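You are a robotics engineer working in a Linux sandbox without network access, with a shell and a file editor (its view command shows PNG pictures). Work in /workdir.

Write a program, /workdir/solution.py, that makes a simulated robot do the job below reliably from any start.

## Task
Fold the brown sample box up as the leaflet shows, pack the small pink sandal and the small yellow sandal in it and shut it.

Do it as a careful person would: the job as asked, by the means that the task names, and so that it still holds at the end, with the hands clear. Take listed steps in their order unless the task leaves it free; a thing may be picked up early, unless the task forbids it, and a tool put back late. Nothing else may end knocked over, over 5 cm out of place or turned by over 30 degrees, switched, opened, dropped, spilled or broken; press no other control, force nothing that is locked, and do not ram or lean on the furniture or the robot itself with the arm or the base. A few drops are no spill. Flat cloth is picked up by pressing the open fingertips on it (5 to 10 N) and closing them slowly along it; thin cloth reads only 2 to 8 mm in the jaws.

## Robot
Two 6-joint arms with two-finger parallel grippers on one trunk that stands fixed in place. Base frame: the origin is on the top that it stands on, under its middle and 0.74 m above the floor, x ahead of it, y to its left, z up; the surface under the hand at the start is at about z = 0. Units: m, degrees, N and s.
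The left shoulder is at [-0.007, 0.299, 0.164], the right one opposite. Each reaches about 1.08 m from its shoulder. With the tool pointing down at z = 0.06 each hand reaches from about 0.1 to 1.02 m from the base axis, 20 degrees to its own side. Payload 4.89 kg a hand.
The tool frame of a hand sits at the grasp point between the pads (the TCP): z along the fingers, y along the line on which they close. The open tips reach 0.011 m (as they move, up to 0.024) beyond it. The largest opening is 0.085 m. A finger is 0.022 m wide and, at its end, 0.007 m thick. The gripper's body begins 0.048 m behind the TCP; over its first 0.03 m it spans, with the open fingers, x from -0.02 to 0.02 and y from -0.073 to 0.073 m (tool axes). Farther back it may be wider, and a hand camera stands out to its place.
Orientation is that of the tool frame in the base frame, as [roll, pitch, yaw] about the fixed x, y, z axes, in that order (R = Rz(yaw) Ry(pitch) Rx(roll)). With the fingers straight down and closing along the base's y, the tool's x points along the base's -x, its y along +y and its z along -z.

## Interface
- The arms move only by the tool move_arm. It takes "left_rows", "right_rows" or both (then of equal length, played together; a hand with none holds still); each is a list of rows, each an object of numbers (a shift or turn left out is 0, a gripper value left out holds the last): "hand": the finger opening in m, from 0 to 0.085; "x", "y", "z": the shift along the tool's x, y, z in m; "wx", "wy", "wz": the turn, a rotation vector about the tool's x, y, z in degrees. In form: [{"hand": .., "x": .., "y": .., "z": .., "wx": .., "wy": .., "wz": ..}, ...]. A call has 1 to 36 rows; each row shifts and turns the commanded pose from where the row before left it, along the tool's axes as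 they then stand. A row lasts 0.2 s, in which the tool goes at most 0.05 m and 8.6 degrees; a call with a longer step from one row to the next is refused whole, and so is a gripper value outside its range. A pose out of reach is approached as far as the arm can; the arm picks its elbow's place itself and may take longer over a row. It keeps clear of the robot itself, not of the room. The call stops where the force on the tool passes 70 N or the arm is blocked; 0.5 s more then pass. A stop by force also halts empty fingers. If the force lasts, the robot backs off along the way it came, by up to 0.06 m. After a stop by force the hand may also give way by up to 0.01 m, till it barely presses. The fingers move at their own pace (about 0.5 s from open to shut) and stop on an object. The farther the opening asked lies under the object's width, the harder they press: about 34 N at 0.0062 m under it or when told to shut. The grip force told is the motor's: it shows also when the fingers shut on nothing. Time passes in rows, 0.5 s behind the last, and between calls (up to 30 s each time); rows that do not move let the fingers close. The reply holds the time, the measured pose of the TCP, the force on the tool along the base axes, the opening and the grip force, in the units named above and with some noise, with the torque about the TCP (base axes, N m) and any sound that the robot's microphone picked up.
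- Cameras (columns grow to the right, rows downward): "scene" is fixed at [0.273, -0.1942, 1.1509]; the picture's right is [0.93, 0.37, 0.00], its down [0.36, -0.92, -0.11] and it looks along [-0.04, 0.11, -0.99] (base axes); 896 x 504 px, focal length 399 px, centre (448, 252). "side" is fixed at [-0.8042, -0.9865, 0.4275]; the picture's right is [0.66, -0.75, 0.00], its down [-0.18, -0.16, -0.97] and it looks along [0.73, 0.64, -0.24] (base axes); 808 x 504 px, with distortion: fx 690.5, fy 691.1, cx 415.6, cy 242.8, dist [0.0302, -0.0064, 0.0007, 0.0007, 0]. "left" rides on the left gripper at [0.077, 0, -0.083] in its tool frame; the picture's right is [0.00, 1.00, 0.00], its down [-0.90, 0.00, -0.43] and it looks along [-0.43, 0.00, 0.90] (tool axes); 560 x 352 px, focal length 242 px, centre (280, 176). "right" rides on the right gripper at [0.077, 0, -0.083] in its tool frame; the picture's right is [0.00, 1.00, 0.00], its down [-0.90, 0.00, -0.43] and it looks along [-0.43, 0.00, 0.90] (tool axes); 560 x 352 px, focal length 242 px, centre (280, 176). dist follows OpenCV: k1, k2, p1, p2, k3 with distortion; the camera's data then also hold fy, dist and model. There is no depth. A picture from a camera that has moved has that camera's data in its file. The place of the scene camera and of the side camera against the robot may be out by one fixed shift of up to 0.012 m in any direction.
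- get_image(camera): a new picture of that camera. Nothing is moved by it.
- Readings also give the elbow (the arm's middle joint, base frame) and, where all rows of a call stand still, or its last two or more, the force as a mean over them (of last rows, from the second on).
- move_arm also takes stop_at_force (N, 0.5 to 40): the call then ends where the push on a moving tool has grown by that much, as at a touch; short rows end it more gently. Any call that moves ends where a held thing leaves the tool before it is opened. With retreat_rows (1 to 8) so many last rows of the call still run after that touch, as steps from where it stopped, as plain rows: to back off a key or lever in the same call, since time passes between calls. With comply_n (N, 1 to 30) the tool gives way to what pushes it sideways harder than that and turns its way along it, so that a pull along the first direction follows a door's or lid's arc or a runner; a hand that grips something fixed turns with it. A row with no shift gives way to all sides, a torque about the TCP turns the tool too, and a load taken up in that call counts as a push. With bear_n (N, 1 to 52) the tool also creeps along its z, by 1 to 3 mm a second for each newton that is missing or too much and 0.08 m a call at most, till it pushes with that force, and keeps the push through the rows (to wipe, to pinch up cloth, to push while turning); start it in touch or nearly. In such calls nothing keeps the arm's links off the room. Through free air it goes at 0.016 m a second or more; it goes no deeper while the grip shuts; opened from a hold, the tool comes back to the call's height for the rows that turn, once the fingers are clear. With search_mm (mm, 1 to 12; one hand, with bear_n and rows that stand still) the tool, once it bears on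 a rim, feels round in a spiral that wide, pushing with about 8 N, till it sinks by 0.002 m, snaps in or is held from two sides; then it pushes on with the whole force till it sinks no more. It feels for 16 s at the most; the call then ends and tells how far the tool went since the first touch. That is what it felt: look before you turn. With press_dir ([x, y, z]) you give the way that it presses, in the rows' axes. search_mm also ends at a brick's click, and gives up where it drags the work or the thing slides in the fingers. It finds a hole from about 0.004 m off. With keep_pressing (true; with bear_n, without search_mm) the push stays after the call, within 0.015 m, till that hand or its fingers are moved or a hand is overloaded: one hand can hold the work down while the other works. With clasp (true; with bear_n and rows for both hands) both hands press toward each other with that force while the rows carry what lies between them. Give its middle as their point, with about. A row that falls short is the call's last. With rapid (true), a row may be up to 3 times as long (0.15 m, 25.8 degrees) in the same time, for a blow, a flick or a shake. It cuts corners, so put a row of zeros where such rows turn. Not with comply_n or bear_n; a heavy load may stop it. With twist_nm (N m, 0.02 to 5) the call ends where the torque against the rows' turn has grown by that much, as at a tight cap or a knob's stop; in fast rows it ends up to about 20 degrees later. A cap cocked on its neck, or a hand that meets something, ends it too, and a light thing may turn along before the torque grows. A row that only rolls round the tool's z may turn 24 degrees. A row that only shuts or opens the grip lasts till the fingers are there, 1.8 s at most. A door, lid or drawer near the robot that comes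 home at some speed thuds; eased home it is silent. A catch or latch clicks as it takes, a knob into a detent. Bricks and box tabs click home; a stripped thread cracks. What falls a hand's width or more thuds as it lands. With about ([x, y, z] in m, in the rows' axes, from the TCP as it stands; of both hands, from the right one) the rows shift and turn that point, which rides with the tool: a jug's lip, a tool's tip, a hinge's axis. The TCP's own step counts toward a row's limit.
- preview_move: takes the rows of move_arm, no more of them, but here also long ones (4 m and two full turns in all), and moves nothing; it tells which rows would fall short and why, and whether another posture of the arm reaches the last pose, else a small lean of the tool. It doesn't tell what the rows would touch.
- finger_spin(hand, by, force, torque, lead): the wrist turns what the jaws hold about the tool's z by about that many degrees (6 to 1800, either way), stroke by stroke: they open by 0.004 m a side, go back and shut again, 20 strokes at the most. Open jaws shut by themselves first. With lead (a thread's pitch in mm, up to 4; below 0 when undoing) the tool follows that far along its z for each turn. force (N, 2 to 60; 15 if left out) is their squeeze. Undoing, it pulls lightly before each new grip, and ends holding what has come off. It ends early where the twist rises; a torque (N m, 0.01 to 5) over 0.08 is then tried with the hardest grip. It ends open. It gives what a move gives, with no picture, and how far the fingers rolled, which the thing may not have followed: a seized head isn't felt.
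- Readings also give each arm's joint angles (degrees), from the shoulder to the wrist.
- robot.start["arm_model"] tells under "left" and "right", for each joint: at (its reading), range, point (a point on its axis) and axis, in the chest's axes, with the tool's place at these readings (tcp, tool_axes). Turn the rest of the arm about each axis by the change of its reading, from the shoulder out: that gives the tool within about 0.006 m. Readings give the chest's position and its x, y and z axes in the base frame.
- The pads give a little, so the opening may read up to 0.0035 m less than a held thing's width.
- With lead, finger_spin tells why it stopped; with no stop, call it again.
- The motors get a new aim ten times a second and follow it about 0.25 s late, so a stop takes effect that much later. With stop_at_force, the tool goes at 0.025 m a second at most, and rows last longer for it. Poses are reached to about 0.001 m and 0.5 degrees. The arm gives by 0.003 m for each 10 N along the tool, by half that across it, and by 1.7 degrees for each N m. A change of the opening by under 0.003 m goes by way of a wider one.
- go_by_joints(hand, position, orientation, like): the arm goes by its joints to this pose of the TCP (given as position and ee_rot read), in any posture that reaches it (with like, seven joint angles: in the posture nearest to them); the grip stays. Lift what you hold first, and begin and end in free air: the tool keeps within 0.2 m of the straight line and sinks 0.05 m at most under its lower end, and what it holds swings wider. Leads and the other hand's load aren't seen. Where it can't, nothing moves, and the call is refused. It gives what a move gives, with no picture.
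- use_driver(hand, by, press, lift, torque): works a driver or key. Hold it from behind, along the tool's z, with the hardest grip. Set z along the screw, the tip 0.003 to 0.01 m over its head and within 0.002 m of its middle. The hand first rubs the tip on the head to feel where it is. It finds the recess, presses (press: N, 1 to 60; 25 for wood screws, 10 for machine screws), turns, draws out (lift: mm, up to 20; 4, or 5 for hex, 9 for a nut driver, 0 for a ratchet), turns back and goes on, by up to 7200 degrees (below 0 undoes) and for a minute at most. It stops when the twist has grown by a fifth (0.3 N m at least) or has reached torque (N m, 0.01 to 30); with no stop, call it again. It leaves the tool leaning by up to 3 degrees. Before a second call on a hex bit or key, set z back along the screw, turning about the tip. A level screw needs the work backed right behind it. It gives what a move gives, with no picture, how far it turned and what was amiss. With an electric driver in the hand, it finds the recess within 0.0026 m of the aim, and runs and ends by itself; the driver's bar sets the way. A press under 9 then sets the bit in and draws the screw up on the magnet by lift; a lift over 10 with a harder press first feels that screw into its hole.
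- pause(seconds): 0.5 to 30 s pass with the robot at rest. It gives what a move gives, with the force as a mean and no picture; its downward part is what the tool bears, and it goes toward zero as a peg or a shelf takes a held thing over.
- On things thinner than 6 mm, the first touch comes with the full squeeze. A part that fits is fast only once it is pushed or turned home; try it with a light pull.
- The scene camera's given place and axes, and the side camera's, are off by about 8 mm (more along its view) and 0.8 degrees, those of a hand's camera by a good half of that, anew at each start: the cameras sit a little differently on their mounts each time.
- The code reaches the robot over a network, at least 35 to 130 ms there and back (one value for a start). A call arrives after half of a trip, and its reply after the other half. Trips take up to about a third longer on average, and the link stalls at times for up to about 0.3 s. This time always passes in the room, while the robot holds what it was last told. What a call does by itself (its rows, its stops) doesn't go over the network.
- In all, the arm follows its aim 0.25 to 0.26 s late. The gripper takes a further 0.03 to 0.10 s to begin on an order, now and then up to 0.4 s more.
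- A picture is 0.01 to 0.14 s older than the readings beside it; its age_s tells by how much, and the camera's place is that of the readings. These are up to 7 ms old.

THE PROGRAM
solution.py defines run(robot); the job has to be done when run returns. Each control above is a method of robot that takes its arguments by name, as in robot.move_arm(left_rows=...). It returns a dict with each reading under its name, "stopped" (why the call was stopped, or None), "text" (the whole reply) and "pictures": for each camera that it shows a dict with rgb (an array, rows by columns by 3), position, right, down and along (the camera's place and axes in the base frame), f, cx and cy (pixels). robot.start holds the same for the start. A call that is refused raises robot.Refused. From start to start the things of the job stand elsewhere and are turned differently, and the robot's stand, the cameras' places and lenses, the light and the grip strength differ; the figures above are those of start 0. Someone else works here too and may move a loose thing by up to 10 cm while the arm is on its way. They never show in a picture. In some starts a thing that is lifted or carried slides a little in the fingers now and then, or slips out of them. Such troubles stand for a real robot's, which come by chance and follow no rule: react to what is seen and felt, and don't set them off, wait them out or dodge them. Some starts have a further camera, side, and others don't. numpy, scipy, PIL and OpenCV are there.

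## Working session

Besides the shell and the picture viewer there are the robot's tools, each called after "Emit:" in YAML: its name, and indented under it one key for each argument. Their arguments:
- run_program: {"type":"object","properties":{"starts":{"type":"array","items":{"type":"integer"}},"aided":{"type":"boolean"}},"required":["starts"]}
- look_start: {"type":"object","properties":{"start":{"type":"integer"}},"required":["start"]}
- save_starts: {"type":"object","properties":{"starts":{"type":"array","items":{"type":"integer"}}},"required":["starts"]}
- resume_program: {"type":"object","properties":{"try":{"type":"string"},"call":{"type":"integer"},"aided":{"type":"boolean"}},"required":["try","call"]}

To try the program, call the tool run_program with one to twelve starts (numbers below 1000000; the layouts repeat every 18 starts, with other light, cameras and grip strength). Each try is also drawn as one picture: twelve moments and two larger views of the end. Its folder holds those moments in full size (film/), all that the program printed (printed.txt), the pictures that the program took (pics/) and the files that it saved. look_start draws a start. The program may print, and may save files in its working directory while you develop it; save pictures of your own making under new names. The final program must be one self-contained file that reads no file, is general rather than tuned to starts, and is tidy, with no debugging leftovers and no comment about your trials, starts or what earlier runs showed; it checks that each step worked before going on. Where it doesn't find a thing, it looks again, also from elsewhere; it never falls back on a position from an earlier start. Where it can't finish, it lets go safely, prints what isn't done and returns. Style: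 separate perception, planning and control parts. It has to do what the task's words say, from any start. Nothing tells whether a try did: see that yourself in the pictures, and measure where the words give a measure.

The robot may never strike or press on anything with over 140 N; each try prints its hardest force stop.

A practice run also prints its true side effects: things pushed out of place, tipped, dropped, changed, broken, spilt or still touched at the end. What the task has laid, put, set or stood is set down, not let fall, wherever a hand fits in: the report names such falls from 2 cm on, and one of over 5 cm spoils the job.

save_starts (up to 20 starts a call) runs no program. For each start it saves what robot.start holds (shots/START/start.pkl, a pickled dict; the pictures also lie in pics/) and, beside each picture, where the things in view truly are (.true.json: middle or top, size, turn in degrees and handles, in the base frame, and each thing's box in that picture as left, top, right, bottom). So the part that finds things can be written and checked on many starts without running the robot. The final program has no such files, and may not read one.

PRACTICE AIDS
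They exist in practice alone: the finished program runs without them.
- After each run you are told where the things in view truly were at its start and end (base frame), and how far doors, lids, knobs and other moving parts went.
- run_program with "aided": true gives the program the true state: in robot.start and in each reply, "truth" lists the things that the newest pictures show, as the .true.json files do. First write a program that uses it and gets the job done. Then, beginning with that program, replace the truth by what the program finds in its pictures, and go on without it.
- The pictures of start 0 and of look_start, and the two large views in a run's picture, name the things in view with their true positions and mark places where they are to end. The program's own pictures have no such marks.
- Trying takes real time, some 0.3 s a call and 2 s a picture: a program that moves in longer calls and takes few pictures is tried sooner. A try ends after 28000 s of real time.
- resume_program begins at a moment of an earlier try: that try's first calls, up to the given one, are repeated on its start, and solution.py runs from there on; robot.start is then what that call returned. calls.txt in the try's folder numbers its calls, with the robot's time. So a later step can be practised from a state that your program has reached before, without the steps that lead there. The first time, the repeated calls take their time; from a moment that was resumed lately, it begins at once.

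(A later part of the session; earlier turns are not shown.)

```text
truly, at the end (base frame, m): brown sample box middle [0.192, -0.138, 0.002], turned -147.0 degrees; small pink sandal middle [0.222, -0.119, 0.018], turned 121.0 degrees; brown sample box inside top [0.193, -0.14, 0.003], turned -147.0 degrees; small yellow sandal middle [0.163, -0.157, 0.018], turned 121.0 degrees; brown sample box wall top middle [0.147, -0.068, 0.06], turned to 81.4 degrees (shut 90.0, open 0.0); brown sample box lid middle [0.196, -0.144, 0.059], turned to 92.8 degrees (shut 90.0, open 0.0); brown sample box back wall middle [0.239, -0.212, 0.031], turned to 87.9 degrees (shut 90.0, open 0.0); brown sample box front wall middle [0.146, -0.065, 0.031], turned to 89.6 degrees (shut 90.0, open 0.0); brown sample box inner wall middle [0.149, -0.071, 0.032], turned to 97.8 degrees (shut 90.0, open 0.0); brown sample box left back ear middle [0.298, -0.17, 0.03], turned to 89.5 degrees (shut 90.0, open 0.0); brown sample box lid flap middle [0.152, -0.075, 0.033], turned to 87.1 degrees (shut 90.0, open 0.0); brown sample box left front ear middle [0.208, -0.029, 0.03], turned to 89.6 degrees (shut 90.0, open 0.0); brown sample box left lid wing middle [0.276, -0.089, 0.036], turned to 90.5 degrees (shut 90.0, open 0.0); brown sample box left side middle [0.278, -0.084, 0.031], turned to 90.2 degrees (shut 90.0, open 0.0); brown sample box right side middle [0.106, -0.193, 0.031], turned to 89.4 degrees (shut 90.0, open 0.0); grey t-shirt middle [0.43, 0.031, 0.047]
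truly, parts that move: brown sample box left lid wing turns from 90 (shut) to 0 (open) degrees: 0 at the start, 0 to 172 on the way, 90.5 at the end; brown sample box inner wall turns from 90 (shut) to 0 (open) degrees: -0 at the start, -0 to 129.2 on the way, 97.8 at the end; brown sample box left front ear turns from 90 (shut) to 0 (open) degrees: -0 at the start, -78.9 to 160.5 on the way, 89.6 at the end; brown sample box front wall turns from 90 (shut) to 0 (open) degrees: -0 at the start, -5.8 to 90.5 on the way, 89.6 at the end; brown sample box left side turns from 90 (shut) to 0 (open) degrees: 0 at the start, 0 to 161.6 on the way, 90.2 at the end; brown sample box wall top turns from 90 (shut) to 0 (open) degrees: -0 at the start, -0.6 to 81.5 on the way, 81.4 at the end; brown sample box back wall turns from 90 (shut) to 0 (open) degrees: -0 at the start, -4.3 to 90.5 on the way, 87.9 at the end; brown sample box right side turns from 90 (shut) to 0 (open) degrees: 0 at the start, 0 to 162.1 on the way, 89.4 at the end
The box is folded, packed and shut.

start 104: the program ran to its end; ended at 709 s after 417 calls; force stops 0; side effects: small yellow sandal was let fall 4 cm into its place; picture: runs/108_start104/film.png
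truly, at the start (base frame, m): brown sample box middle [0.117, -0.242, 0.002], turned -162.0 degrees; small pink sandal middle [0.053, 0.178, 0.015], turned 76.0 degrees; brown sample box inside top [0.117, -0.243, 0.003], turned -162.0 degrees; small yellow sandal middle [0.184, 0.043, 0.015], turned -8.0 degrees; grey t-shirt middle [0.43, -0.019, 0.047]; blue t-shirt middle [0.125, -0.739, 0.047]; folded teal t-shirt middle [0.467, -0.724, 0.029], turned -89.0 degrees; box leaflet middle [0.638, -0.316, 0.133], turned -91.0 degrees; folded teal t-shirt middle [0.484, -0.719, 0.009], turned -91.0 degrees; jewel stud middle [0.438, 0.234, 0.022], turned 0.0 degrees; brown sample box left front ear middle [0.205, -0.094, 0.002], turned to -0.0 degrees (shut 90.0, open 0.0); brown sample box left side middle [0.241, -0.201, 0.002], turned to 0.0 degrees (shut 90.0, open 0.0); bent shank middle [0.257, 0.212, 0.035], turned 0.0 degrees; brown sample box lid flap middle [0.221, -0.557, 0.002], turned to 0.0 degrees (shut 90.0, open 0.0); tall silver strap middle [0.47, 0.302, 0.034], turned 0.0 degrees; brown sample box left back ear middle [0.276, -0.307, 0.002], turned to 0.0 degrees (shut 90.0, open 0.0)
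truly, at the end (base frame, m): brown sample box middle [0.192, -0.132, 0.002], turned -143.0 degrees; small pink sandal middle [0.168, -0.155, 0.018], turned -54.0 degrees; small yellow sandal middle [0.227, -0.126, 0.018], turned 127.0 degrees; brown sample box wall top middle [0.142, -0.065, 0.06], turned to 83.1 degrees (shut 90.0, open 0.0); brown sample box lid middle [0.196, -0.138, 0.059], turned to 92.4 degrees (shut 90.0, open 0.0); brown sample box back wall middle [0.244, -0.202, 0.031], turned to 87.8 degrees (shut 90.0, open 0.0); brown sample box front wall middle [0.14, -0.062, 0.031], turned to 89.6 degrees (shut 90.0, open 0.0); brown sample box inner wall middle [0.144, -0.068, 0.032], turned to 96.2 degrees (shut 90.0, open 0.0); brown sample box lid flap middle [0.147, -0.072, 0.034], turned to 87.4 degrees (shut 90.0, open 0.0); brown sample box left back ear middle [0.3, -0.156, 0.031], turned to 89.5 degrees (shut 90.0, open 0.0); brown sample box left front ear middle [0.2, -0.022, 0.031], turned to 89.6 degrees (shut 90.0, open 0.0); brown sample box left lid wing middle [0.272, -0.077, 0.036], turned to 90.0 degrees (shut 90.0, open 0.0); brown sample box right front ear middle [0.084, -0.108, 0.031], turned to 89.6 degrees (shut 90.0, open 0.0); brown sample box left side middle [0.273, -0.071, 0.031], turned to 89.9 degrees (shut 90.0, open 0.0); brown sample box right side middle [0.11, -0.193, 0.031], turned to 89.3 degrees (shut 90.0, open 0.0); grey t-shirt middle [0.43, -0.019, 0.047]
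truly, parts that move: brown sample box left front ear turns from 90 (shut) to 0 (open) degrees: -0 at the start, -78.8 to 162.2 on the way, 89.6 at the end; brown sample box left side turns from 90 (shut) to 0 (open) degrees: 0 at the start, 0 to 161.6 on the way, 89.9 at the end; brown sample box lid flap turns from 90 (shut) to 0 (open) degrees: 0 at the start, -0.1 to 121.5 on the way, 87.4 at the end; brown sample box left back ear turns from 90 (shut) to 0 (open) degrees: 0 at the start, -78.8 to 159.5 on the way, 89.5 at the end; brown sample box front wall turns from 90 (shut) to 0 (open) degrees: -0 at the start, -5 to 90.5 on the way, 89.6 at the end; brown sample box wall top turns from 90 (shut) to 0 (open) degrees: -0 at the start, -0.5 to 84.3 on the way, 83.1 at the end; brown sample box back wall turns from 90 (shut) to 0 (open) degrees: -0 at the start, -8.1 to 90.5 on the way, 87.8 at the end; brown sample box right side turns from 90 (shut) to 0 (open) degrees: 0 at the start, 0 to 162.1 on the way, 89.3 at the end
Trouble with the step 'pack the yellow sandal': the left hand was stopped (fell short)
The box is folded, packed and shut.

start 109: the program ran to its end; ended at 716 s after 399 calls; force stops 0; side effects: none; picture: runs/108_start109/film.png
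truly, at the start (base frame, m): brown sample box middle [0.108, -0.205, 0.002], turned 173.0 degrees; small pink sandal middle [0.107, 0.219, 0.015], turned 37.0 degrees; brown sample box inside top [0.108, -0.207, 0.003], turned 173.0 degrees; small yellow sandal middle [0.143, 0.078, 0.015], turned -32.0 degrees; grey t-shirt middle [0.43, 0.031, 0.047]; box leaflet middle [0.63, -0.261, 0.133], turned -90.0 degrees; folded teal t-shirt middle [0.467, -0.674, 0.029], turned -89.0 degrees; brown sample box left front ear middle [0.251, -0.109, 0.002], turned to -0.0 degrees (shut 90.0, open 0.0); folded teal t-shirt middle [0.484, -0.669, 0.009], turned -91.0 degrees; jewel stud middle [0.438, 0.284, 0.022], turned 0.0 degrees; bent shank middle [0.257, 0.262, 0.035], turned 0.0 degrees; brown sample box left side middle [0.238, -0.221, 0.002], turned to 0.0 degrees (shut 90.0, open 0.0); tall silver strap middle [0.47, 0.352, 0.034], turned 0.0 degrees; brown sample box left lid wing middle [0.2, -0.448, 0.002], turned to 0.0 degrees (shut 90.0, open 0.0); low glitter strap middle [0.524, 0.352, 0.025], turned 0.0 degrees; brown sample box inner wall middle [0.129, -0.027, 0.002], turned to -0.0 degrees (shut 90.0, open 0.0)
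truly, at the end (base frame, m): brown sample box middle [0.191, -0.13, 0.002], turned -144.0 degrees; brown sample box inside top [0.192, -0.131, 0.003], turned -144.0 degrees; small yellow sandal middle [0.166, -0.149, 0.018], turned 126.0 degrees; brown sample box wall top middle [0.142, -0.062, 0.06], turned to 84.7 degrees (shut 90.0, open 0.0); brown sample box lid middle [0.195, -0.136, 0.059], turned to 92.2 degrees (shut 90.0, open 0.0); brown sample box back wall middle [0.243, -0.201, 0.031], turned to 87.8 degrees (shut 90.0, open 0.0); brown sample box front wall middle [0.14, -0.06, 0.031], turned to 89.5 degrees (shut 90.0, open 0.0); brown sample box lid flap middle [0.147, -0.069, 0.035], turned to 87.6 degrees (shut 90.0, open 0.0); brown sample box inner wall middle [0.144, -0.066, 0.032], turned to 94.6 degrees (shut 90.0, open 0.0); brown sample box left back ear middle [0.299, -0.155, 0.031], turned to 89.5 degrees (shut 90.0, open 0.0); brown sample box left front ear middle [0.2, -0.02, 0.031], turned to 89.6 degrees (shut 90.0, open 0.0); brown sample box left lid wing middle [0.272, -0.076, 0.037], turned to 89.7 degrees (shut 90.0, open 0.0); brown sample box left side middle [0.273, -0.07, 0.031], turned to 90.0 degrees (shut 90.0, open 0.0); brown sample box right back ear middle [0.182, -0.24, 0.031], turned to 89.6 degrees (shut 90.0, open 0.0); brown sample box right front ear middle [0.084, -0.105, 0.031], turned to 89.6 degrees (shut 90.0, open 0.0); brown sample box right lid wing middle [0.116, -0.19, 0.037], turned to 92.2 degrees (shut 90.0, open 0.0)
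truly, parts that move: brown sample box left front ear turns from 90 (shut) to 0 (open) degrees: -0 at the start, -78.8 to 162.5 on the way, 89.6 at the end; brown sample box left side turns from 90 (shut) to 0 (open) degrees: 0 at the start, 0 to 161.9 on the way, 90 at the end; brown sample box left lid wing turns from 90 (shut) to 0 (open) degrees: 0 at the start, 0 to 172 on the way, 89.7 at the end; brown sample box inner wall turns from 90 (shut) to 0 (open) degrees: -0 at the start, -0 to 129.2 on the way, 94.6 at the end; brown sample box front wall turns from 90 (shut) to 0 (open) degrees: -0 at the start, -2.8 to 90.5 on the way, 89.5 at the end; brown sample box back wall turns from 90 (shut) to 0 (open) degrees: -0 at the start, -8.4 to 90.5 on the way, 87.8 at the end; brown sample box wall top turns from 90 (shut) to 0 (open) degrees: -0 at the start, -0.6 to 84.7 on the way, 84.7 at the end; brown sample box left back ear turns from 90 (shut) to 0 (open) degrees: 0 at the start, -78.9 to 159.1 on the way, 89.5 at the end
The box is folded, packed and shut.

start 110: the program ran to its end; ended at 657 s after 399 calls; force stops 0; side effects: none; picture: runs/108_start110/film.png
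truly, at the start (base frame, m): brown sample box middle [0.231, -0.219, 0.002], turned -142.0 degrees; small pink sandal middle [0.132, 0.197, 0.015], turned 99.0 degrees; brown sample box inside top [0.232, -0.221, 0.003], turned -142.0 degrees; small yellow sandal middle [0.154, 0.043, 0.015], turned -4.0 degrees; brown sample box lid flap middle [0.434, -0.482, 0.002], turned to 0.0 degrees (shut 90.0, open 0.0); box leaflet middle [0.614, -0.329, 0.133], turned -86.0 degrees; folded teal t-shirt middle [0.467, -0.724, 0.029], turned -89.0 degrees; brown sample box lid middle [0.37, -0.398, 0.002], turned to 0.0 degrees (shut 90.0, open 0.0); folded teal t-shirt middle [0.484, -0.719, 0.009], turned -91.0 degrees; grey t-shirt middle [0.43, -0.019, 0.047]; brown sample box left lid wing middle [0.466, -0.328, 0.002], turned to 0.0 degrees (shut 90.0, open 0.0); brown sample box right lid wing middle [0.277, -0.474, 0.002], turned to 0.0 degrees (shut 90.0, open 0.0); brown sample box back wall middle [0.302, -0.311, 0.002], turned to -0.0 degrees (shut 90.0, open 0.0); jewel stud middle [0.438, 0.234, 0.022], turned 0.0 degrees; brown sample box left back ear middle [0.403, -0.228, 0.002], turned to 0.0 degrees (shut 90.0, open 0.0); brown sample box right back ear middle [0.197, -0.388, 0.002], turned to 0.0 degrees (shut 90.0, open 0.0)
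truly, at the end (base frame, m): brown sample box middle [0.19, -0.13, 0.002], turned -143.0 degrees; small pink sandal middle [0.165, -0.152, 0.018], turned -54.0 degrees; brown sample box inside top [0.191, -0.131, 0.003], turned -143.0 degrees; small yellow sandal middle [0.217, -0.112, 0.018], turned 126.0 degrees; brown sample box wall top middle [0.14, -0.063, 0.06], turned to 82.7 degrees (shut 90.0, open 0.0); brown sample box lid middle [0.194, -0.136, 0.057], turned to 93.8 degrees (shut 90.0, open 0.0); brown sample box back wall middle [0.243, -0.2, 0.031], turned to 87.9 degrees (shut 90.0, open 0.0); brown sample box front wall middle [0.138, -0.06, 0.031], turned to 89.6 degrees (shut 90.0, open 0.0); brown sample box inner wall middle [0.142, -0.066, 0.032], turned to 96.5 degrees (shut 90.0, open 0.0); brown sample box left back ear middle [0.298, -0.154, 0.03], turned to 89.5 degrees (shut 90.0, open 0.0); brown sample box lid flap middle [0.145, -0.07, 0.03], turned to 86.1 degrees (shut 90.0, open 0.0); brown sample box left front ear middle [0.198, -0.02, 0.03], turned to 89.6 degrees (shut 90.0, open 0.0); brown sample box left lid wing middle [0.27, -0.075, 0.034], turned to 90.7 degrees (shut 90.0, open 0.0); brown sample box right back ear middle [0.182, -0.24, 0.031], turned to 89.7 degrees (shut 90.0, open 0.0); brown sample box left side middle [0.271, -0.069, 0.031], turned to 90.2 degrees (shut 90.0, open 0.0); brown sample box right front ear middle [0.082, -0.106, 0.031], turned to 89.6 degrees (shut 90.0, open 0.0)
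truly, parts that move: brown sample box lid flap turns from 90 (shut) to 0 (open) degrees: 0 at the start, -0.2 to 117.6 on the way, 86.1 at the end; brown sample box lid turns from 90 (shut) to 0 (open) degrees: 0 at the start, -0.9 to 93.8 on the way, 93.8 at the end; brown sample box left lid wing turns from 90 (shut) to 0 (open) degrees: 0 at the start, 0 to 172 on the way, 90.7 at the end; brown sample box right lid wing turns from 90 (shut) to 0 (open) degrees: 0 at the start, 0 to 172 on the way, 92.4 at the end; brown sample box back wall turns from 90 (shut) to 0 (open) degrees: -0 at the start, -2.4 to 90.5 on the way, 87.9 at the end; brown sample box left back ear turns from 90 (shut) to 0 (open) degrees: 0 at the start, -78.8 to 160.2 on the way, 89.5 at the end; brown sample box right back ear turns from 90 (shut) to 0 (open) degrees: 0 at the start, -78.8 to 159.5 on the way, 89.7 at the end; brown sample box front wall turns from 90 (shut) to 0 (open) degrees: -0 at the start, -5.4 to 90.5 on the way, 89.6 at the end
The box is folded, packed and shut.
```

```bash
cd /workdir; cat src/f_pack.py; grep -n "def " src/j_job.py; grep -n -i "short" runs/108_start104/calls.txt | cut -c1-600; ls runs/108_start104/pics | grep png | tail -22 | tr '\n' ' '; cat tools/mont.py
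```

```text
# ----------------------------------------------------------------------------------------------
# Planning: the sandals
# ----------------------------------------------------------------------------------------------

SANDAL_REACH = 0.09
PARTS = {"straps": (0.022, 0.052), "heel": (-0.037, 0.038), "waist's edge": (-0.015, 0.011), "heel's edge": (-0.042, 0.011)}
Grip = collections.namedtuple("Grip", "part flip lean tilt")
GRIPS = [Grip(part, flip, lean, tilt) for part in ("straps", "heel") for flip in (0, 180) for lean in (0, 17, -17, 34, -34, 50, -50)
         for tilt in (0, 9, -9, 18, -18) if part == "straps" or not tilt]


def righting_grips(toppled):
    """Pinches on a toppled sandal's sole; they tilt at the goal, so that it settles on its sole there."""
    return [Grip(part, flip, lean, 38 * toppled) for part in PARTS if "edge" in part for flip in (0, 180) for lean in (0, 20, -20)]


def righting_path(sandal, grip, ground):
    """Open jaws over the upper edge of a sandal's sole, then round it. For a flat place they are tilted as it stands on its edge."""
    along, width = PARTS[grip.part]
    roll, aside = (np.eye(3), 0.0) if sandal.toppled else (turn(sandal.u, grip.tilt), math.copysign(0.025, grip.tilt))
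    axes = roll @ turn(sandal.v, grip.lean) @ pointing_down(sandal.angle + grip.flip)
    tip = sandal.at(along, aside, ground + 0.16 * abs(aside)) + 0.024 * roll[:, 2]
    grasp = tip - tip_reach(width) * axes[:, 2], axes, width + 0.024
    return [raised(grasp, 0.125), grasp]


def sandal_path(sandal, grip, ground=0.0):
    """Open jaws over a part of the sandal, then round it; the wrist leans along the sandal and tilts across it."""
    if "edge" in grip.part:
        return righting_path(sandal, grip, ground)
    along, width = PARTS[grip.part]
    axes = turn(sandal.v, grip.lean) @ turn(sandal.u, grip.tilt) @ pointing_down(sandal.angle + grip.flip)
    height = ground + 0.003 + 0.011 * abs(sind(grip.lean)) + 0.033 * abs(sind(grip.tilt))
    grasp = sandal.at(along, 0, height) - tip_reach(width) * axes[:, 2], axes, width + 0.014
    return [raised(grasp, 0.125), grasp]


def grip_cost(grip, barred):
    return abs(grip.lean) * 2e-4 + abs(grip.tilt) * 7e-4 + 0.025 * (grip.part == "heel") + 0.05 * (grip.part == barred)


def plan_transfer(room, sandal, goals, grips, stands, barred=None):
    """The best way to take a sandal to one of the goals (cost, place, ground): score, and hand, grip, goal and the other hand's pose."""
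    best = (-1.0, None)
    for hand, others in stands.items():
        postures = Postures.along(hand, *[sandal_path(sandal, grip) for grip in grips])
        margins = room.scores(postures, 0.0, True)
        ranked = sorted(((min(margin, 0.008) - grip_cost(grip, barred), i) for i, (margin, grip) in enumerate(zip(margins, grips))
                         if margin > HOPELESS), reverse=True)
        for own, i in ranked[:8]:
            if own > best[0]:
                clear = [other for other in others if postures[i].margin_to(Postures.along(OTHER[hand], [other])).min() > 0]
                score, choice = plan_alone(room, [(cost, sandal_path(place, grips[i], ground)) for cost, place, ground in goals],
                                           {hand: clear}, True)
                if choice and own + min(0.0, score - 0.008) > best[0]:
                    best = (own + min(0.0, score - 0.008), (hand, grips[i], goals[choice[1]], choice[2]))
    return best


def room_beside(sandal, boxes):
    """The gap between a sandal and the blank, over the box's places."""
    points = np.array([sandal.at(u, v) for u, v in SOLE[::2]])
    return min(off_blank(box, points).min() for box in boxes)


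def parking_goals(room, boxes, overlap):
    """Free places that are out of the box's way and that an upright hand reaches; they may overlap the heaps' fringe that much."""
    places = [Place(x, y, angle) for x in np.arange(0.045, 0.34, 0.015) for y in np.arange(0.05, 0.28, 0.01) for angle in range(0, 360, 30)]
    ends = np.array([capsules(sandal_parts(place))[0] for place in places])
    gaps = np.min([capsule_gap((ends, vec(0.022, 0.034)), capsules(parts)) + slack
                   for parts, slack in ((room.things + POLE + FOOTINGS, 0.0), (room.fringed + POLE, overlap))], 0)
    spare = [(min(gap, room_beside(place, boxes) - 0.02, 0.02), place) for gap, place in zip(gaps, places) if gap > 0]
    spare = [(gap, place) for gap, place in spare if gap > 0]
    if not spare:
        return []
    reach = np.max([room.scores(Postures.along("left", *[sandal_path(place, Grip("straps", flip, 0, 0)) for _, place in spare]), 0.0)
                    for flip in (0, 180)], 0)
    goals = [(0.004 - 0.2 * gap + 0.3 * np.clip(0.008 - margin, 0, 0.015), place, 0.0) for (gap, place), margin in zip(spare, reach)]
    return [min(alike_goals, key=lambda goal: goal[0]) for angle in range(0, 360, 30) for half in (True, False)
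            if (alike_goals := [goal for goal in goals if goal[1].angle == wrap(angle) and (goal[1].origin[0] < 0.16) == half])]


def packing_goals(box, others):
    """The places side by side in the box that no other sandal takes."""
    goals = [(0.0, Place(*box.at(u, -0.002)[:2], box.angle + swing), CARD) for u in (-0.033, 0.033) for swing in (90, -90)]
    return [goal for goal in goals if not any(goal[1].near(other, 0.05, 181) for other in others)]


def lies_in(box, sandal):
    u, v, _ = box.local(np.array([sandal.at(u, v) for u, v in SOLE])).T
    return not sandal.toppled and (np.abs(u) < HALF_U).all() and (np.abs(v + 0.002) < HALF_V - 0.002).all()

6:def brush(arms, hand, hold, path):
14:def prise_edge(arms, hand, stroke):
36:def raise_panel(arms, hand, hold, stroke, angle):
55:def fold_over(arms, hand, hold, stroke, angle, last):
64:def pinch(arms, hand, what):
69:def twist_ear(arms, hand, hold, path, dwell):
82:def roll_front(arms, hand, hold, stroke, angle):
96:def press_tabs(arms, hand, rim, tabs):
109:def lift_lid(arms, hand, hold, path):
120:def push_lid(arms, hand, hold, path):
128:def tuck_flap(arms, hand, box, along, shove):
149:def chosen(scored, what):
158:    def __init__(self, robot):
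165:    def room(self, box=None, without=None, lid=None, sunk=0.0):
177:    def contents(self, box):
181:    def views(self, *cameras):
184:    def hover(self, options, what, hands=HANDS):
191:    def peer(self, target, distance, yaw, hands=HANDS):
197:    def look_round(self, target):
206:    def survey(self):
219:    def spot_sandals(self, views):
227:    def find_sandal(self, colour):
238:    def look(self):
251:    def look_again(self):
259:    def persist(self, what, done, action, tries=TRIES):
277:    def drag(self, goal):
290:    def overlap(self, boxes):
293:    def pull_clear(self, course):
300:    def brush_clear(self, spots, course):
313:    def free_blank(self):
315:        def pulled():
319:        def brushed():
328:    def carry(self, goal):
347:    def bring(self, place, options, sweep, lid, hands):
363:    def set_up(self, place, options, sweep=({},), lid=None, hands=HANDS):
376:    def expect(self, *guesses):
380:    def fold_panel(self, crease, place, options, last, *guesses):
387:    def fold_side(self, side, place):
391:    def fold_wing(self, side, place):
394:    def fold_flap(self, place):
397:    def fold_ear(self, side, end, place):
405:    def fold_front(self, place):
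416:    def press_rim(self, side, stands):
429:    def lid_slope(self):
432:    def raise_back(self, place):
438:    def shut_lid(self, place):
452:    def move_sandal(self, colour, goals, grips, sunk=0.0):
483:    def carry_sandal(self, room, hand, over, above, place):
497:    def park(self, colour, boxes):
509:    def clear_away(self, colour):
519:    def pack(self, colour):
530:    def work(self):
531:        def stands(crease, least):
550:def run(robot):
389_right.png 390_scene.png 391_left.png 392_right.png 394_left.png 404_scene.png 405_left.png 406_right.png 407_scene.png 408_left.png 409_right.png 412_right.png 422_right.png 423_scene.png 424_left.png 425_right.png 428_scene.png 429_left.png 430_right.png 446_scene.png 447_left.png 448_right.png import cv2,numpy as np,glob,sys
run=sys.argv[1]; cols=int(sys.argv[2]); ims=[]
for n in sys.argv[3:]:
    f=glob.glob('runs/%s/pics/%03d_*.png'%(run,int(n)))[0]
    im=cv2.imread(f)
    im=cv2.resize(im[40:392,170:730],(560,352)) if 'scene' in f else im
    cv2.putText(im,f.split('/')[-1][:-4],(5,20),0,0.7,(0,0,255),2); ims.append(im)
while len(ims)%cols: ims.append(ims[0]*0)
cv2.imwrite('v/p.png',np.vstack([np.hstack(ims[i:i+cols]) for i in range(0,len(ims),cols)]))
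```

```bash
cd /workdir && cat src/i_ctrl.py
```

```text
# ----------------------------------------------------------------------------------------------
# Control: the arms
# ----------------------------------------------------------------------------------------------

OUT_OF_REACH = "out of reach"


class Arms:
    """Moves the hands along tool poses (position, axes, opening) and keeps track of their aims."""

    def __init__(self, robot):
        self.robot, self.reading, self.cut_off = robot, robot.start, []
        self.aim = {hand: (*self.pose(hand), min(0.085, max(0.0, self.width(hand)))) for hand in HANDS}

    def pose(self, hand):
        return (vec(*self.reading[hand + "_position"]),
                Rotation.from_euler("xyz", self.reading[hand + "_ee_rot"], degrees=True).as_matrix())

    def force(self, hand):
        return vec(*self.reading[hand + "_contact_force"])

    def width(self, hand):
        return self.reading[hand + "_gripper_width"]

    def astray(self, hand, way):
        slack = 0.006 + 0.0005 * np.linalg.norm(self.force(hand)) + 0.02 * way
        return np.linalg.norm(self.pose(hand)[0] - self.aim[hand][0]) > slack

    @staticmethod
    def between(start, path, step, swing):
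        """The path cut into rows."""
        rows = []
        for pose in path:
            twist = Rotation.from_matrix(start[1].T @ pose[1]).as_rotvec()
            count = max(1, math.ceil(np.linalg.norm(pose[0] - start[0]) / step - 1e-9),
                        math.ceil(math.degrees(np.linalg.norm(twist)) / swing - 1e-9))
            rows += [(start[0] + (pose[0] - start[0]) * i / count,
                      start[1] @ Rotation.from_rotvec(twist * i / count).as_matrix(), pose[2])
                     for i in range(1, count + 1)]
            start = pose
        return rows

    def send(self, hand, poses, **options):
        rows, (position, axes, opening) = [], self.aim[hand]
        for pose in poses:
            change = (*(axes.T @ (pose[0] - position)), *Rotation.from_matrix(axes.T @ pose[1]).as_rotvec(degrees=True))
            rows.append(dict(zip(("x", "y", "z", "wx", "wy", "wz"), map(float, change))))
            if abs(pose[2] - opening) > 1e-6:
                rows[-1]["hand"] = float(pose[2])
            position, axes, opening = pose
        self.reading = self.robot.move_arm(**{hand + "_rows": rows}, **options)
        way = np.linalg.norm(poses[-1][0] - self.aim[hand][0])
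        self.aim[hand] = poses[-1]
        stopped, done = self.reading["stopped"], len(poses)
        if stopped:
            self.aim[OTHER[hand]] = (*self.pose(OTHER[hand]), self.aim[OTHER[hand]][2])
            row = re.search(r"row (\d+)", stopped)
            done = min(done, int(row.group(1))) if row else done
        elif OUT_OF_REACH in self.reading["text"]:
            stopped = OUT_OF_REACH
        if stopped or self.astray(hand, way):
            self.aim[hand] = (*self.pose(hand), poses[done - 1][2])
            stopped = stopped or "fell short"
        return stopped, done

    def move(self, hand, *path, step=0.04, swing=7.5, settle=0, **options):
        """Follows the path; returns why it ended early, or None. A card's edge that leaves the pads is no stop."""
        rows, hold = self.between(self.aim[hand], path, step, swing), self.aim[OTHER[hand]]
        rows += [rows[-1]] * settle
        for _ in range(len(rows) // 36 + 12):
            stopped, done = self.send(hand, rows[:36], **options)
            if stopped and "held thing" not in stopped:
                return stopped
            if stopped:
                self.send(OTHER[hand], [hold])
            rows = self.between(self.aim[hand], rows[done - 1:], step, swing) if stopped else rows[done:]
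            if not rows:
                return None
        return "stopped again and again"

    def must(self, hand, *path, **options):
        stopped = self.move(hand, *path, **options)
        if stopped:
            raise Failed(f"the {hand} hand was stopped ({stopped})")

    def push(self, hand, direction, force, shifts):
        """Pushes that way with a steady force while the hand makes the shifts."""
        position, axes, opening = self.aim[hand]
        self.send(hand, [(position + shift, axes, opening) for shift in shifts],
                  bear_n=force, press_dir=[float(part) for part in direction @ axes])
        position, axes = self.pose(hand)
        self.aim[hand] = (position + 0.0004 * force * direction * (not self.reading["stopped"]), axes, opening)

    def settle(self, hand, pose):
        """Goes to a pose in free air and takes the place it reads there as its aim."""
        self.must(hand, pose, settle=2)
        self.aim[hand] = (*self.pose(hand), pose[2])

    def grip(self, hand, opening, settle=2):
        self.move(hand, (*self.aim[hand][:2], opening), settle=settle)
        return self.width(hand)

    def reach(self, room, goals, load=0.0):
        """Brings the hands through free air to their goals."""
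        legs = plan_legs(room, self.aim, {**self.aim, **goals}, load)
        self.cut_off = list(goals.values()) if legs is None else []
        if legs is None:
            raise Failed("no free path for the hands")
        for hand, path in legs:
            self.must(hand, *path, step=0.048, swing=8.3, settle=1)
            self.aim[hand] = (*self.pose(hand), path[-1][2])

    def stands(self, room, hands=HANDS):
        """For each of the hands, where the other one may stand meanwhile; not at a rest to which no path has just been found."""
        def rests(hand):
            return [rest for rest in free_rests(room, hand) if not any(alike(rest, goal) for goal in self.cut_off)]

        return {hand: [self.aim[OTHER[hand]], *rests(OTHER[hand])] for hand in hands}

    def bear_down(self, hand, pose, force):
        depth = force / 4500
        for _ in range(4):
            self.must(hand, raised(pose, -depth), step=0.005)
            if self.force(hand)[2] > force - 4:
                return
            depth += (force - self.force(hand)[2]) / 2800
        raise Failed("the card isn't felt under the fingertips")

    def pin(self, hand, pose, force):
        self.must(hand, backed(raised(pose, 0.004), 0.04), raised(pose, 0.004))
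        self.bear_down(hand, pose, force)

    def unpin(self, hand, pose):
        self.must(hand, raised(pose, 0.002), raised(pose, 0.012), backed(raised(pose, 0.012), HOVER - 0.012))

    def let_go(self):
        """Lets go of the card and takes the hands up."""
        for hand in sorted(HANDS, key=lambda hand: -self.pose(hand)[0][2]):
            low = self.aim[hand] = (*self.pose(hand), self.aim[hand][2])
            if low[0][2] > 0.13 and self.width(hand) < low[2] + 0.0015:
                continue
            rise = [raised(low, 0.01), raised(low, max(0.03, 0.15 - low[0][2]))]
            if self.width(hand) < 0.0012:
                self.move(hand, *rise)
                continue
            for opening in (np.clip(self.width(hand) + 0.008, 0.055, 0.085), 0.085):
                self.move(hand, (*low[:2], self.aim[hand][2]), step=0.02)
                self.grip(hand, opening, 3)
                self.move(hand, *[opened(pose, opening) for pose in rise], step=0.02)
                if opening == 0.085 or self.grip(hand, 0.0, 3) < 0.0012:
                    break
```

```bash
cd /workdir && sed -n '225,276p;448,557p' src/j_job.py; sed -n '325,385p' runs/108_start104/calls.txt | cut -c1-260; ls runs/108_start104; grep -n "def plan_legs" -A48 src/c_plan.py
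```

```text
                self.sandals[colour] = seen

    def find_sandal(self, colour):
        """Looks for a sandal near its last place, then all over the work area."""
        targets = [self.sandals[colour].origin] if colour in self.sandals else []
        targets += [vec(0.16, 0.14, 0), self.box.origin, vec(0.3, 0.05, 0), vec(0.08, 0.1, 0), vec(0.3, -0.3, 0)]
        for count, target in enumerate(targets):
            sandal = search_sandal([self.peer(target, 0.34, 90 * count), *self.views("scene")], colour, *WORK_AREA)
            if sandal:
                self.sandals[colour] = sandal
                return
        raise Failed(f"the {colour} sandal isn't seen")

    def look(self):
        """Finds the box and its creases' angles again, from other viewpoints too if need be."""
        views = self.views(*CAMERAS)
        self.spot_sandals(views)
        for yaw in (180, -90, 0, 90, None):
            fit = track_box(views, self.box, self.angles, self.guesses)
            if fit.sound:
                self.box, self.angles, self.guesses = fit.box, fit.angles, [{}]
                return
            if yaw is not None:
                views = [*views[-2:], self.peer(fit.box.origin, 0.42, yaw), *self.views("scene")]
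        raise Failed("the box isn't seen")

    def look_again(self):
        """Looks just before the hands touch the box."""
        before, aims = self.box, dict(self.arms.aim)
        self.look()
        if not self.box.near(before, 0.012, 4):
            raise Failed("the box isn't where it was")
        self.arms.reach(self.room(), aims)

    def persist(self, what, done, action, tries=TRIES):
        """Does a step till it is seen to be done."""
        self.tried, unsure = [], False
        for left in range(tries, -1, -1):
            try:
                if unsure:
                    self.look()
                    unsure = False
                if done():
                    return
                if left:
                    action()
            except (Failed, self.robot.Refused) as trouble:
                print(f"Trouble with the step '{what}': {trouble}")
                self.arms.let_go()
                unsure = self.heaps is not None
        raise Failed(what)

        tuck_flap(arms, hand, self.box, along, shove)
        self.robot.pause(seconds=3)
        self.look()

    def move_sandal(self, colour, goals, grips, sunk=0.0):
        """Takes a sandal to one of the goals and sets it down there; returns False if there is no way to."""
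        arms, room, sandal = self.arms, self.room(without=colour, sunk=sunk), self.sandals[colour]
        choice = plan_transfer(room, sandal, goals, grips, arms.stands(room), self.barred)[1] if goals else None
        if choice is None:
            return False
        hand, grip, (_, goal, ground), other = choice
        arms.reach(room, {hand: sandal_path(sandal, grip)[0], OTHER[hand]: other})
        seen = search_sandal(self.views(hand), colour, sandal.origin[:2] - 0.03, sandal.origin[:2] + 0.03)
        if seen is None or seen.toppled != sandal.toppled or not seen.near(sandal, 0.02, 12):
            self.find_sandal(colour)
            raise Failed(f"the {colour} sandal isn't where it was")
        over, pick = sandal_path(seen, grip, CARD * (off_blank(self.box, seen.origin) < 0))
        shut = 0.002 if seen.toppled else 0.01
        above, place = (opened(pose, shut) for pose in sandal_path(goal, grip, ground))
        self.barred = grip.part
        arms.must(hand, raised(pick, 0.06), step=0.025)
        arms.must(hand, pick, step=0.005, stop_at_force=20)
        self.barred = None
        gripped = arms.force(hand)[2] < 6 and arms.grip(hand, shut, 3) > 2 * shut
        if gripped:
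            self.carry_sandal(room, hand, opened(over, shut), above, place)
            gripped = arms.width(hand) > 2 * shut
        arms.grip(hand, np.clip(arms.width(hand) + 0.008, pick[2] - 0.006, 0.085), 3)
        arms.must(hand, raised(arms.aim[hand], max(0.0, over[0][2] - arms.aim[hand][0][2])))
        self.sandals[colour] = gripped and search_sandal(self.views(hand), colour, goal.origin[:2] - 0.05, goal.origin[:2] + 0.05) or seen
        if self.sandals[colour] is seen:
            self.find_sandal(colour)
            raise Failed(f"the jaws missed the {colour} sandal or lost it")
        return True

    def carry_sandal(self, room, hand, over, above, place):
        """Takes what the jaws hold to its place; if the way is barred, it is put back."""
        arms, pick = self.arms, self.arms.aim[hand]
        try:
            arms.must(hand, over, step=0.025)
            if arms.width(hand) > 2 * over[2]:
                arms.reach(room, {hand: above}, SANDAL_REACH)
            if arms.width(hand) > 2 * over[2]:
                arms.must(hand, raised(place, 0.02), step=0.025)
                arms.move(hand, raised(place, 0.0005), step=0.008)
        except Failed:
            arms.move(hand, raised(arms.aim[hand], over[0][2] - arms.aim[hand][0][2]), over, pick, step=0.025)
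            raise

    def park(self, colour, boxes):
        """Puts a sandal on a free place. Where that is tight, it looks closely, leaves the heaps less room, or moves the other one."""
        for sunk in (0.0, 0.02, 0.04):
            grips = righting_grips(self.sandals[colour].toppled) if self.sandals[colour].toppled else GRIPS
            if self.move_sandal(colour, parking_goals(self.room(without=colour), boxes, 0.008 + 0.4 * sunk), grips, sunk):
                return
            self.find_sandal(colour)
        for other in set(self.sandals) - {colour}:
            goals = parking_goals(self.room(without=other), boxes, 0.016)
            self.move_sandal(other, [goal for goal in goals if not goal[1].near(self.sandals[other], 0.05, 181)], GRIPS, 0.02)
        raise Failed(f"no room to put the {colour} sandal aside")

    def clear_away(self, colour):
        """Puts a sandal aside if it lies where the box will need room."""
        boxes = [self.box, *(WORK_PLACES if self.angles["back"] < 12 else ())]
        for _ in range(0 if colour in self.packed else TRIES):
            if colour not in self.sandals:
                self.find_sandal(colour)
            if room_beside(self.sandals[colour], boxes) > 0.012:
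                return
            self.park(colour, boxes)

    def pack(self, colour):
        self.look()
        goals = [] if self.sandals[colour].toppled else packing_goals(self.box, self.contents(self.box))
        if self.move_sandal(colour, goals, [grip for grip in GRIPS if abs(grip.lean) < 40 and abs(grip.tilt) < 10]):
            self.look()
            if lies_in(self.box, self.sandals[colour]):
                sandal = self.sandals.pop(colour)
                self.packed[colour] = Place(*self.box.local(sandal.origin)[:2], sandal.angle - self.box.angle)
        else:
            self.park(colour, [self.box])

    def work(self):
        def stands(crease, least):
            return lambda: self.angles[crease] > least

        self.persist("find the box", lambda: self.heaps is not None, self.survey, 3)
        self.free_blank()
        self.persist("fold the left side up", stands(("side", 1), 78), lambda: self.fold_side(1, None), 8)
        self.persist("fold the right side up", stands(("side", -1), 78), lambda: self.fold_side(-1, SIDE_PLACE))
        for side, end, place in ((1, 1, SIDE_PLACE), (1, -1, SIDE_PLACE), (-1, 1, SIDE_PLACE), (-1, -1, FRONT_PLACE)):
            self.persist("turn an ear in", stands(("ear", side, end), 70), lambda: self.fold_ear(side, end, place))
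        self.persist("roll the front wall in", lambda: self.clicks and self.angles["front"] > 78, lambda: self.fold_front(FRONT_PLACE))
        self.persist("fold the left wing", stands(("wing", 1), 78), lambda: self.fold_wing(1, FLAP_PLACE))
        self.persist("fold the flap", stands("flap", 45), lambda: self.fold_flap(FLAP_PLACE))
        self.persist("fold the right wing", stands(("wing", -1), 78), lambda: self.fold_wing(-1, WING_PLACE))
        self.persist("raise the back wall", stands("back", 27), lambda: self.raise_back(LID_PLACE))
        for colour in COLOURS:
            self.persist(f"pack the {colour} sandal", lambda: colour in self.packed, lambda: self.pack(colour), 8)
        self.persist("shut the lid", lambda: self.angles["back"] + self.angles["lid"] > 172, lambda: self.shut_lid(LID_PLACE))


def run(robot):
    job = Job(robot)
    try:
        job.work()
        print("The box is folded, packed and shut.")
    except (Failed, robot.Refused) as trouble:
        job.arms.let_go()
        print(f"Not done: {trouble}, and the steps after it.")
325 570.1 s get_image
326 570.2 s get_image
327 570.2 s get_image
328 572.4 s move_arm
329 573.5 s move_arm
330 574.5 s move_arm
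331 575.4 s move_arm
332 577.2 s move_arm
333 584.8 s move_arm
334 586.5 s move_arm
335 588.3 s move_arm
336 589.6 s move_arm
337 589.6 s get_image
338 589.8 s get_image
339 589.8 s get_image
340 591.3 s get_image
341 591.4 s get_image
342 591.5 s get_image
343 600.3 s move_arm
344 601.7 s move_arm
345 601.7 s get_image
346 603.0 s move_arm
347 605.9 s move_arm
348 607.5 s move_arm
349 609.0 s move_arm
350 613.6 s move_arm
351 615.1 s move_arm
352 616.3 s move_arm
353 617.8 s move_arm
354 619.2 s move_arm
355 619.2 s get_image
356 619.3 s get_image
357 619.5 s get_image
358 619.5 s get_image
359 619.9 s get_image
360 620.0 s get_image
361 620.1 s get_image
362 623.0 s move_arm
363 623.1 s get_image
364 624.3 s move_arm
365 627.2 s move_arm
366 628.8 s move_arm
367 630.4 s move_arm
368 632.7 s move_arm
369 634.3 s move_arm
370 635.4 s move_arm
371 637.9 s move_arm
372 639.1 s move_arm
373 639.1 s get_image
374 639.2 s get_image
375 639.3 s get_image
376 640.5 s get_image
377 640.6 s get_image
378 640.6 s get_image
379 644.2 s move_arm
380 646.0 s move_arm
381 646.0 s get_image
382 647.4 s move_arm
383 650.4 s move_arm
384 651.9 s move_arm
385 653.5 s move_arm
calls.txt
film
film.png
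pics
printed.txt
solution.py
143:def plan_legs(room, aims, goals, load=0.0):
144-    """The travels (hand, path) that bring both hands to their goals; one may first have to make way."""
145-    orders = [[(hand, goals[hand]), (OTHER[hand], goals[OTHER[hand]])] for hand in HANDS[::-1]]
146-    orders += [[(hand, rest), (OTHER[hand], goals[OTHER[hand]]), (hand, goals[hand])]
147-               for hand in HANDS for rest in free_rests(room, hand)]
148-    for order in orders:
149-        now, legs = dict(aims), []
150-        for hand, goal in order:
151-            if not alike(now[hand], goal):
152-                legs.append((hand, plan_travel(room, hand, now[hand], goal, now[OTHER[hand]], load)))
153-                now[hand] = goal
154-                if legs[-1][1] is None:
155-                    break
156-        else:
157-            return legs
158-    return None
159-
160-
161-def alike(first, second):
162-    return np.linalg.norm(first[0] - second[0]) < 0.012 and np.trace(first[1].T @ second[1]) > 1 + 2 * cosd(5)
163-
164-
165-def tip_pose(tip, axes, opening=0.0):
166-    """The tool pose that has the middle between the fingertips at tip."""
167-    return tip - tip_reach(opening) * axes[:, 2], axes, opening
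168-
169-
170-def opened(pose, opening):
171-    return pose[0], pose[1], opening
172-
173-
174-def backed(pose, distance):
175-    return pose[0] - distance * pose[1][:, 2], pose[1], pose[2]
176-
177-
178-def raised(pose, height):
179-    return pose[0] + height * UP, pose[1], pose[2]
180-
181-
182-LEANING = [(lean, pointing_down(yaw, lean, toward)) for lean in (0, 17, 34)
183-           for toward in (range(0, 360, 45) if lean else (0,)) for yaw in range(0, 360, 45)]
184-TIPS, HOVER = vec(0.011, 0.007, 0), 0.08
185-HOPELESS, FAIR, AMPLE = -0.005, 0.0, 0.016
186-
187-
188-def touching(spot, normal, axes):
189-    """The pose in which the closed fingertips touch a surface at the spot."""
190-    return tip_pose(spot + axes @ (TIPS * np.clip(20 * normal @ axes, -1, 1)), axes)
191-
```

```bash
cd /workdir && python3 - <<'E'
import cv2,numpy as np,glob
ims=[]
for s in (86,89,97,109):
    fs=sorted(glob.glob(f'runs/108_start{s}/pics/*_scene.png'))
    for f in (fs[-2],fs[-1]):
        im=cv2.imread(f); im=cv2.resize(im[110:330,270:620],(560,352))
        cv2.putText(im,f'{s} '+f.split('/')[-1][:-4],(5,20),0,0.7,(0,0,255),2); ims.append(im)
cv2.imwrite('v/p.png',np.vstack([np.hstack(ims[i:i+4]) for i in range(0,8,4)]))
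E
```

```text
(no output)
```

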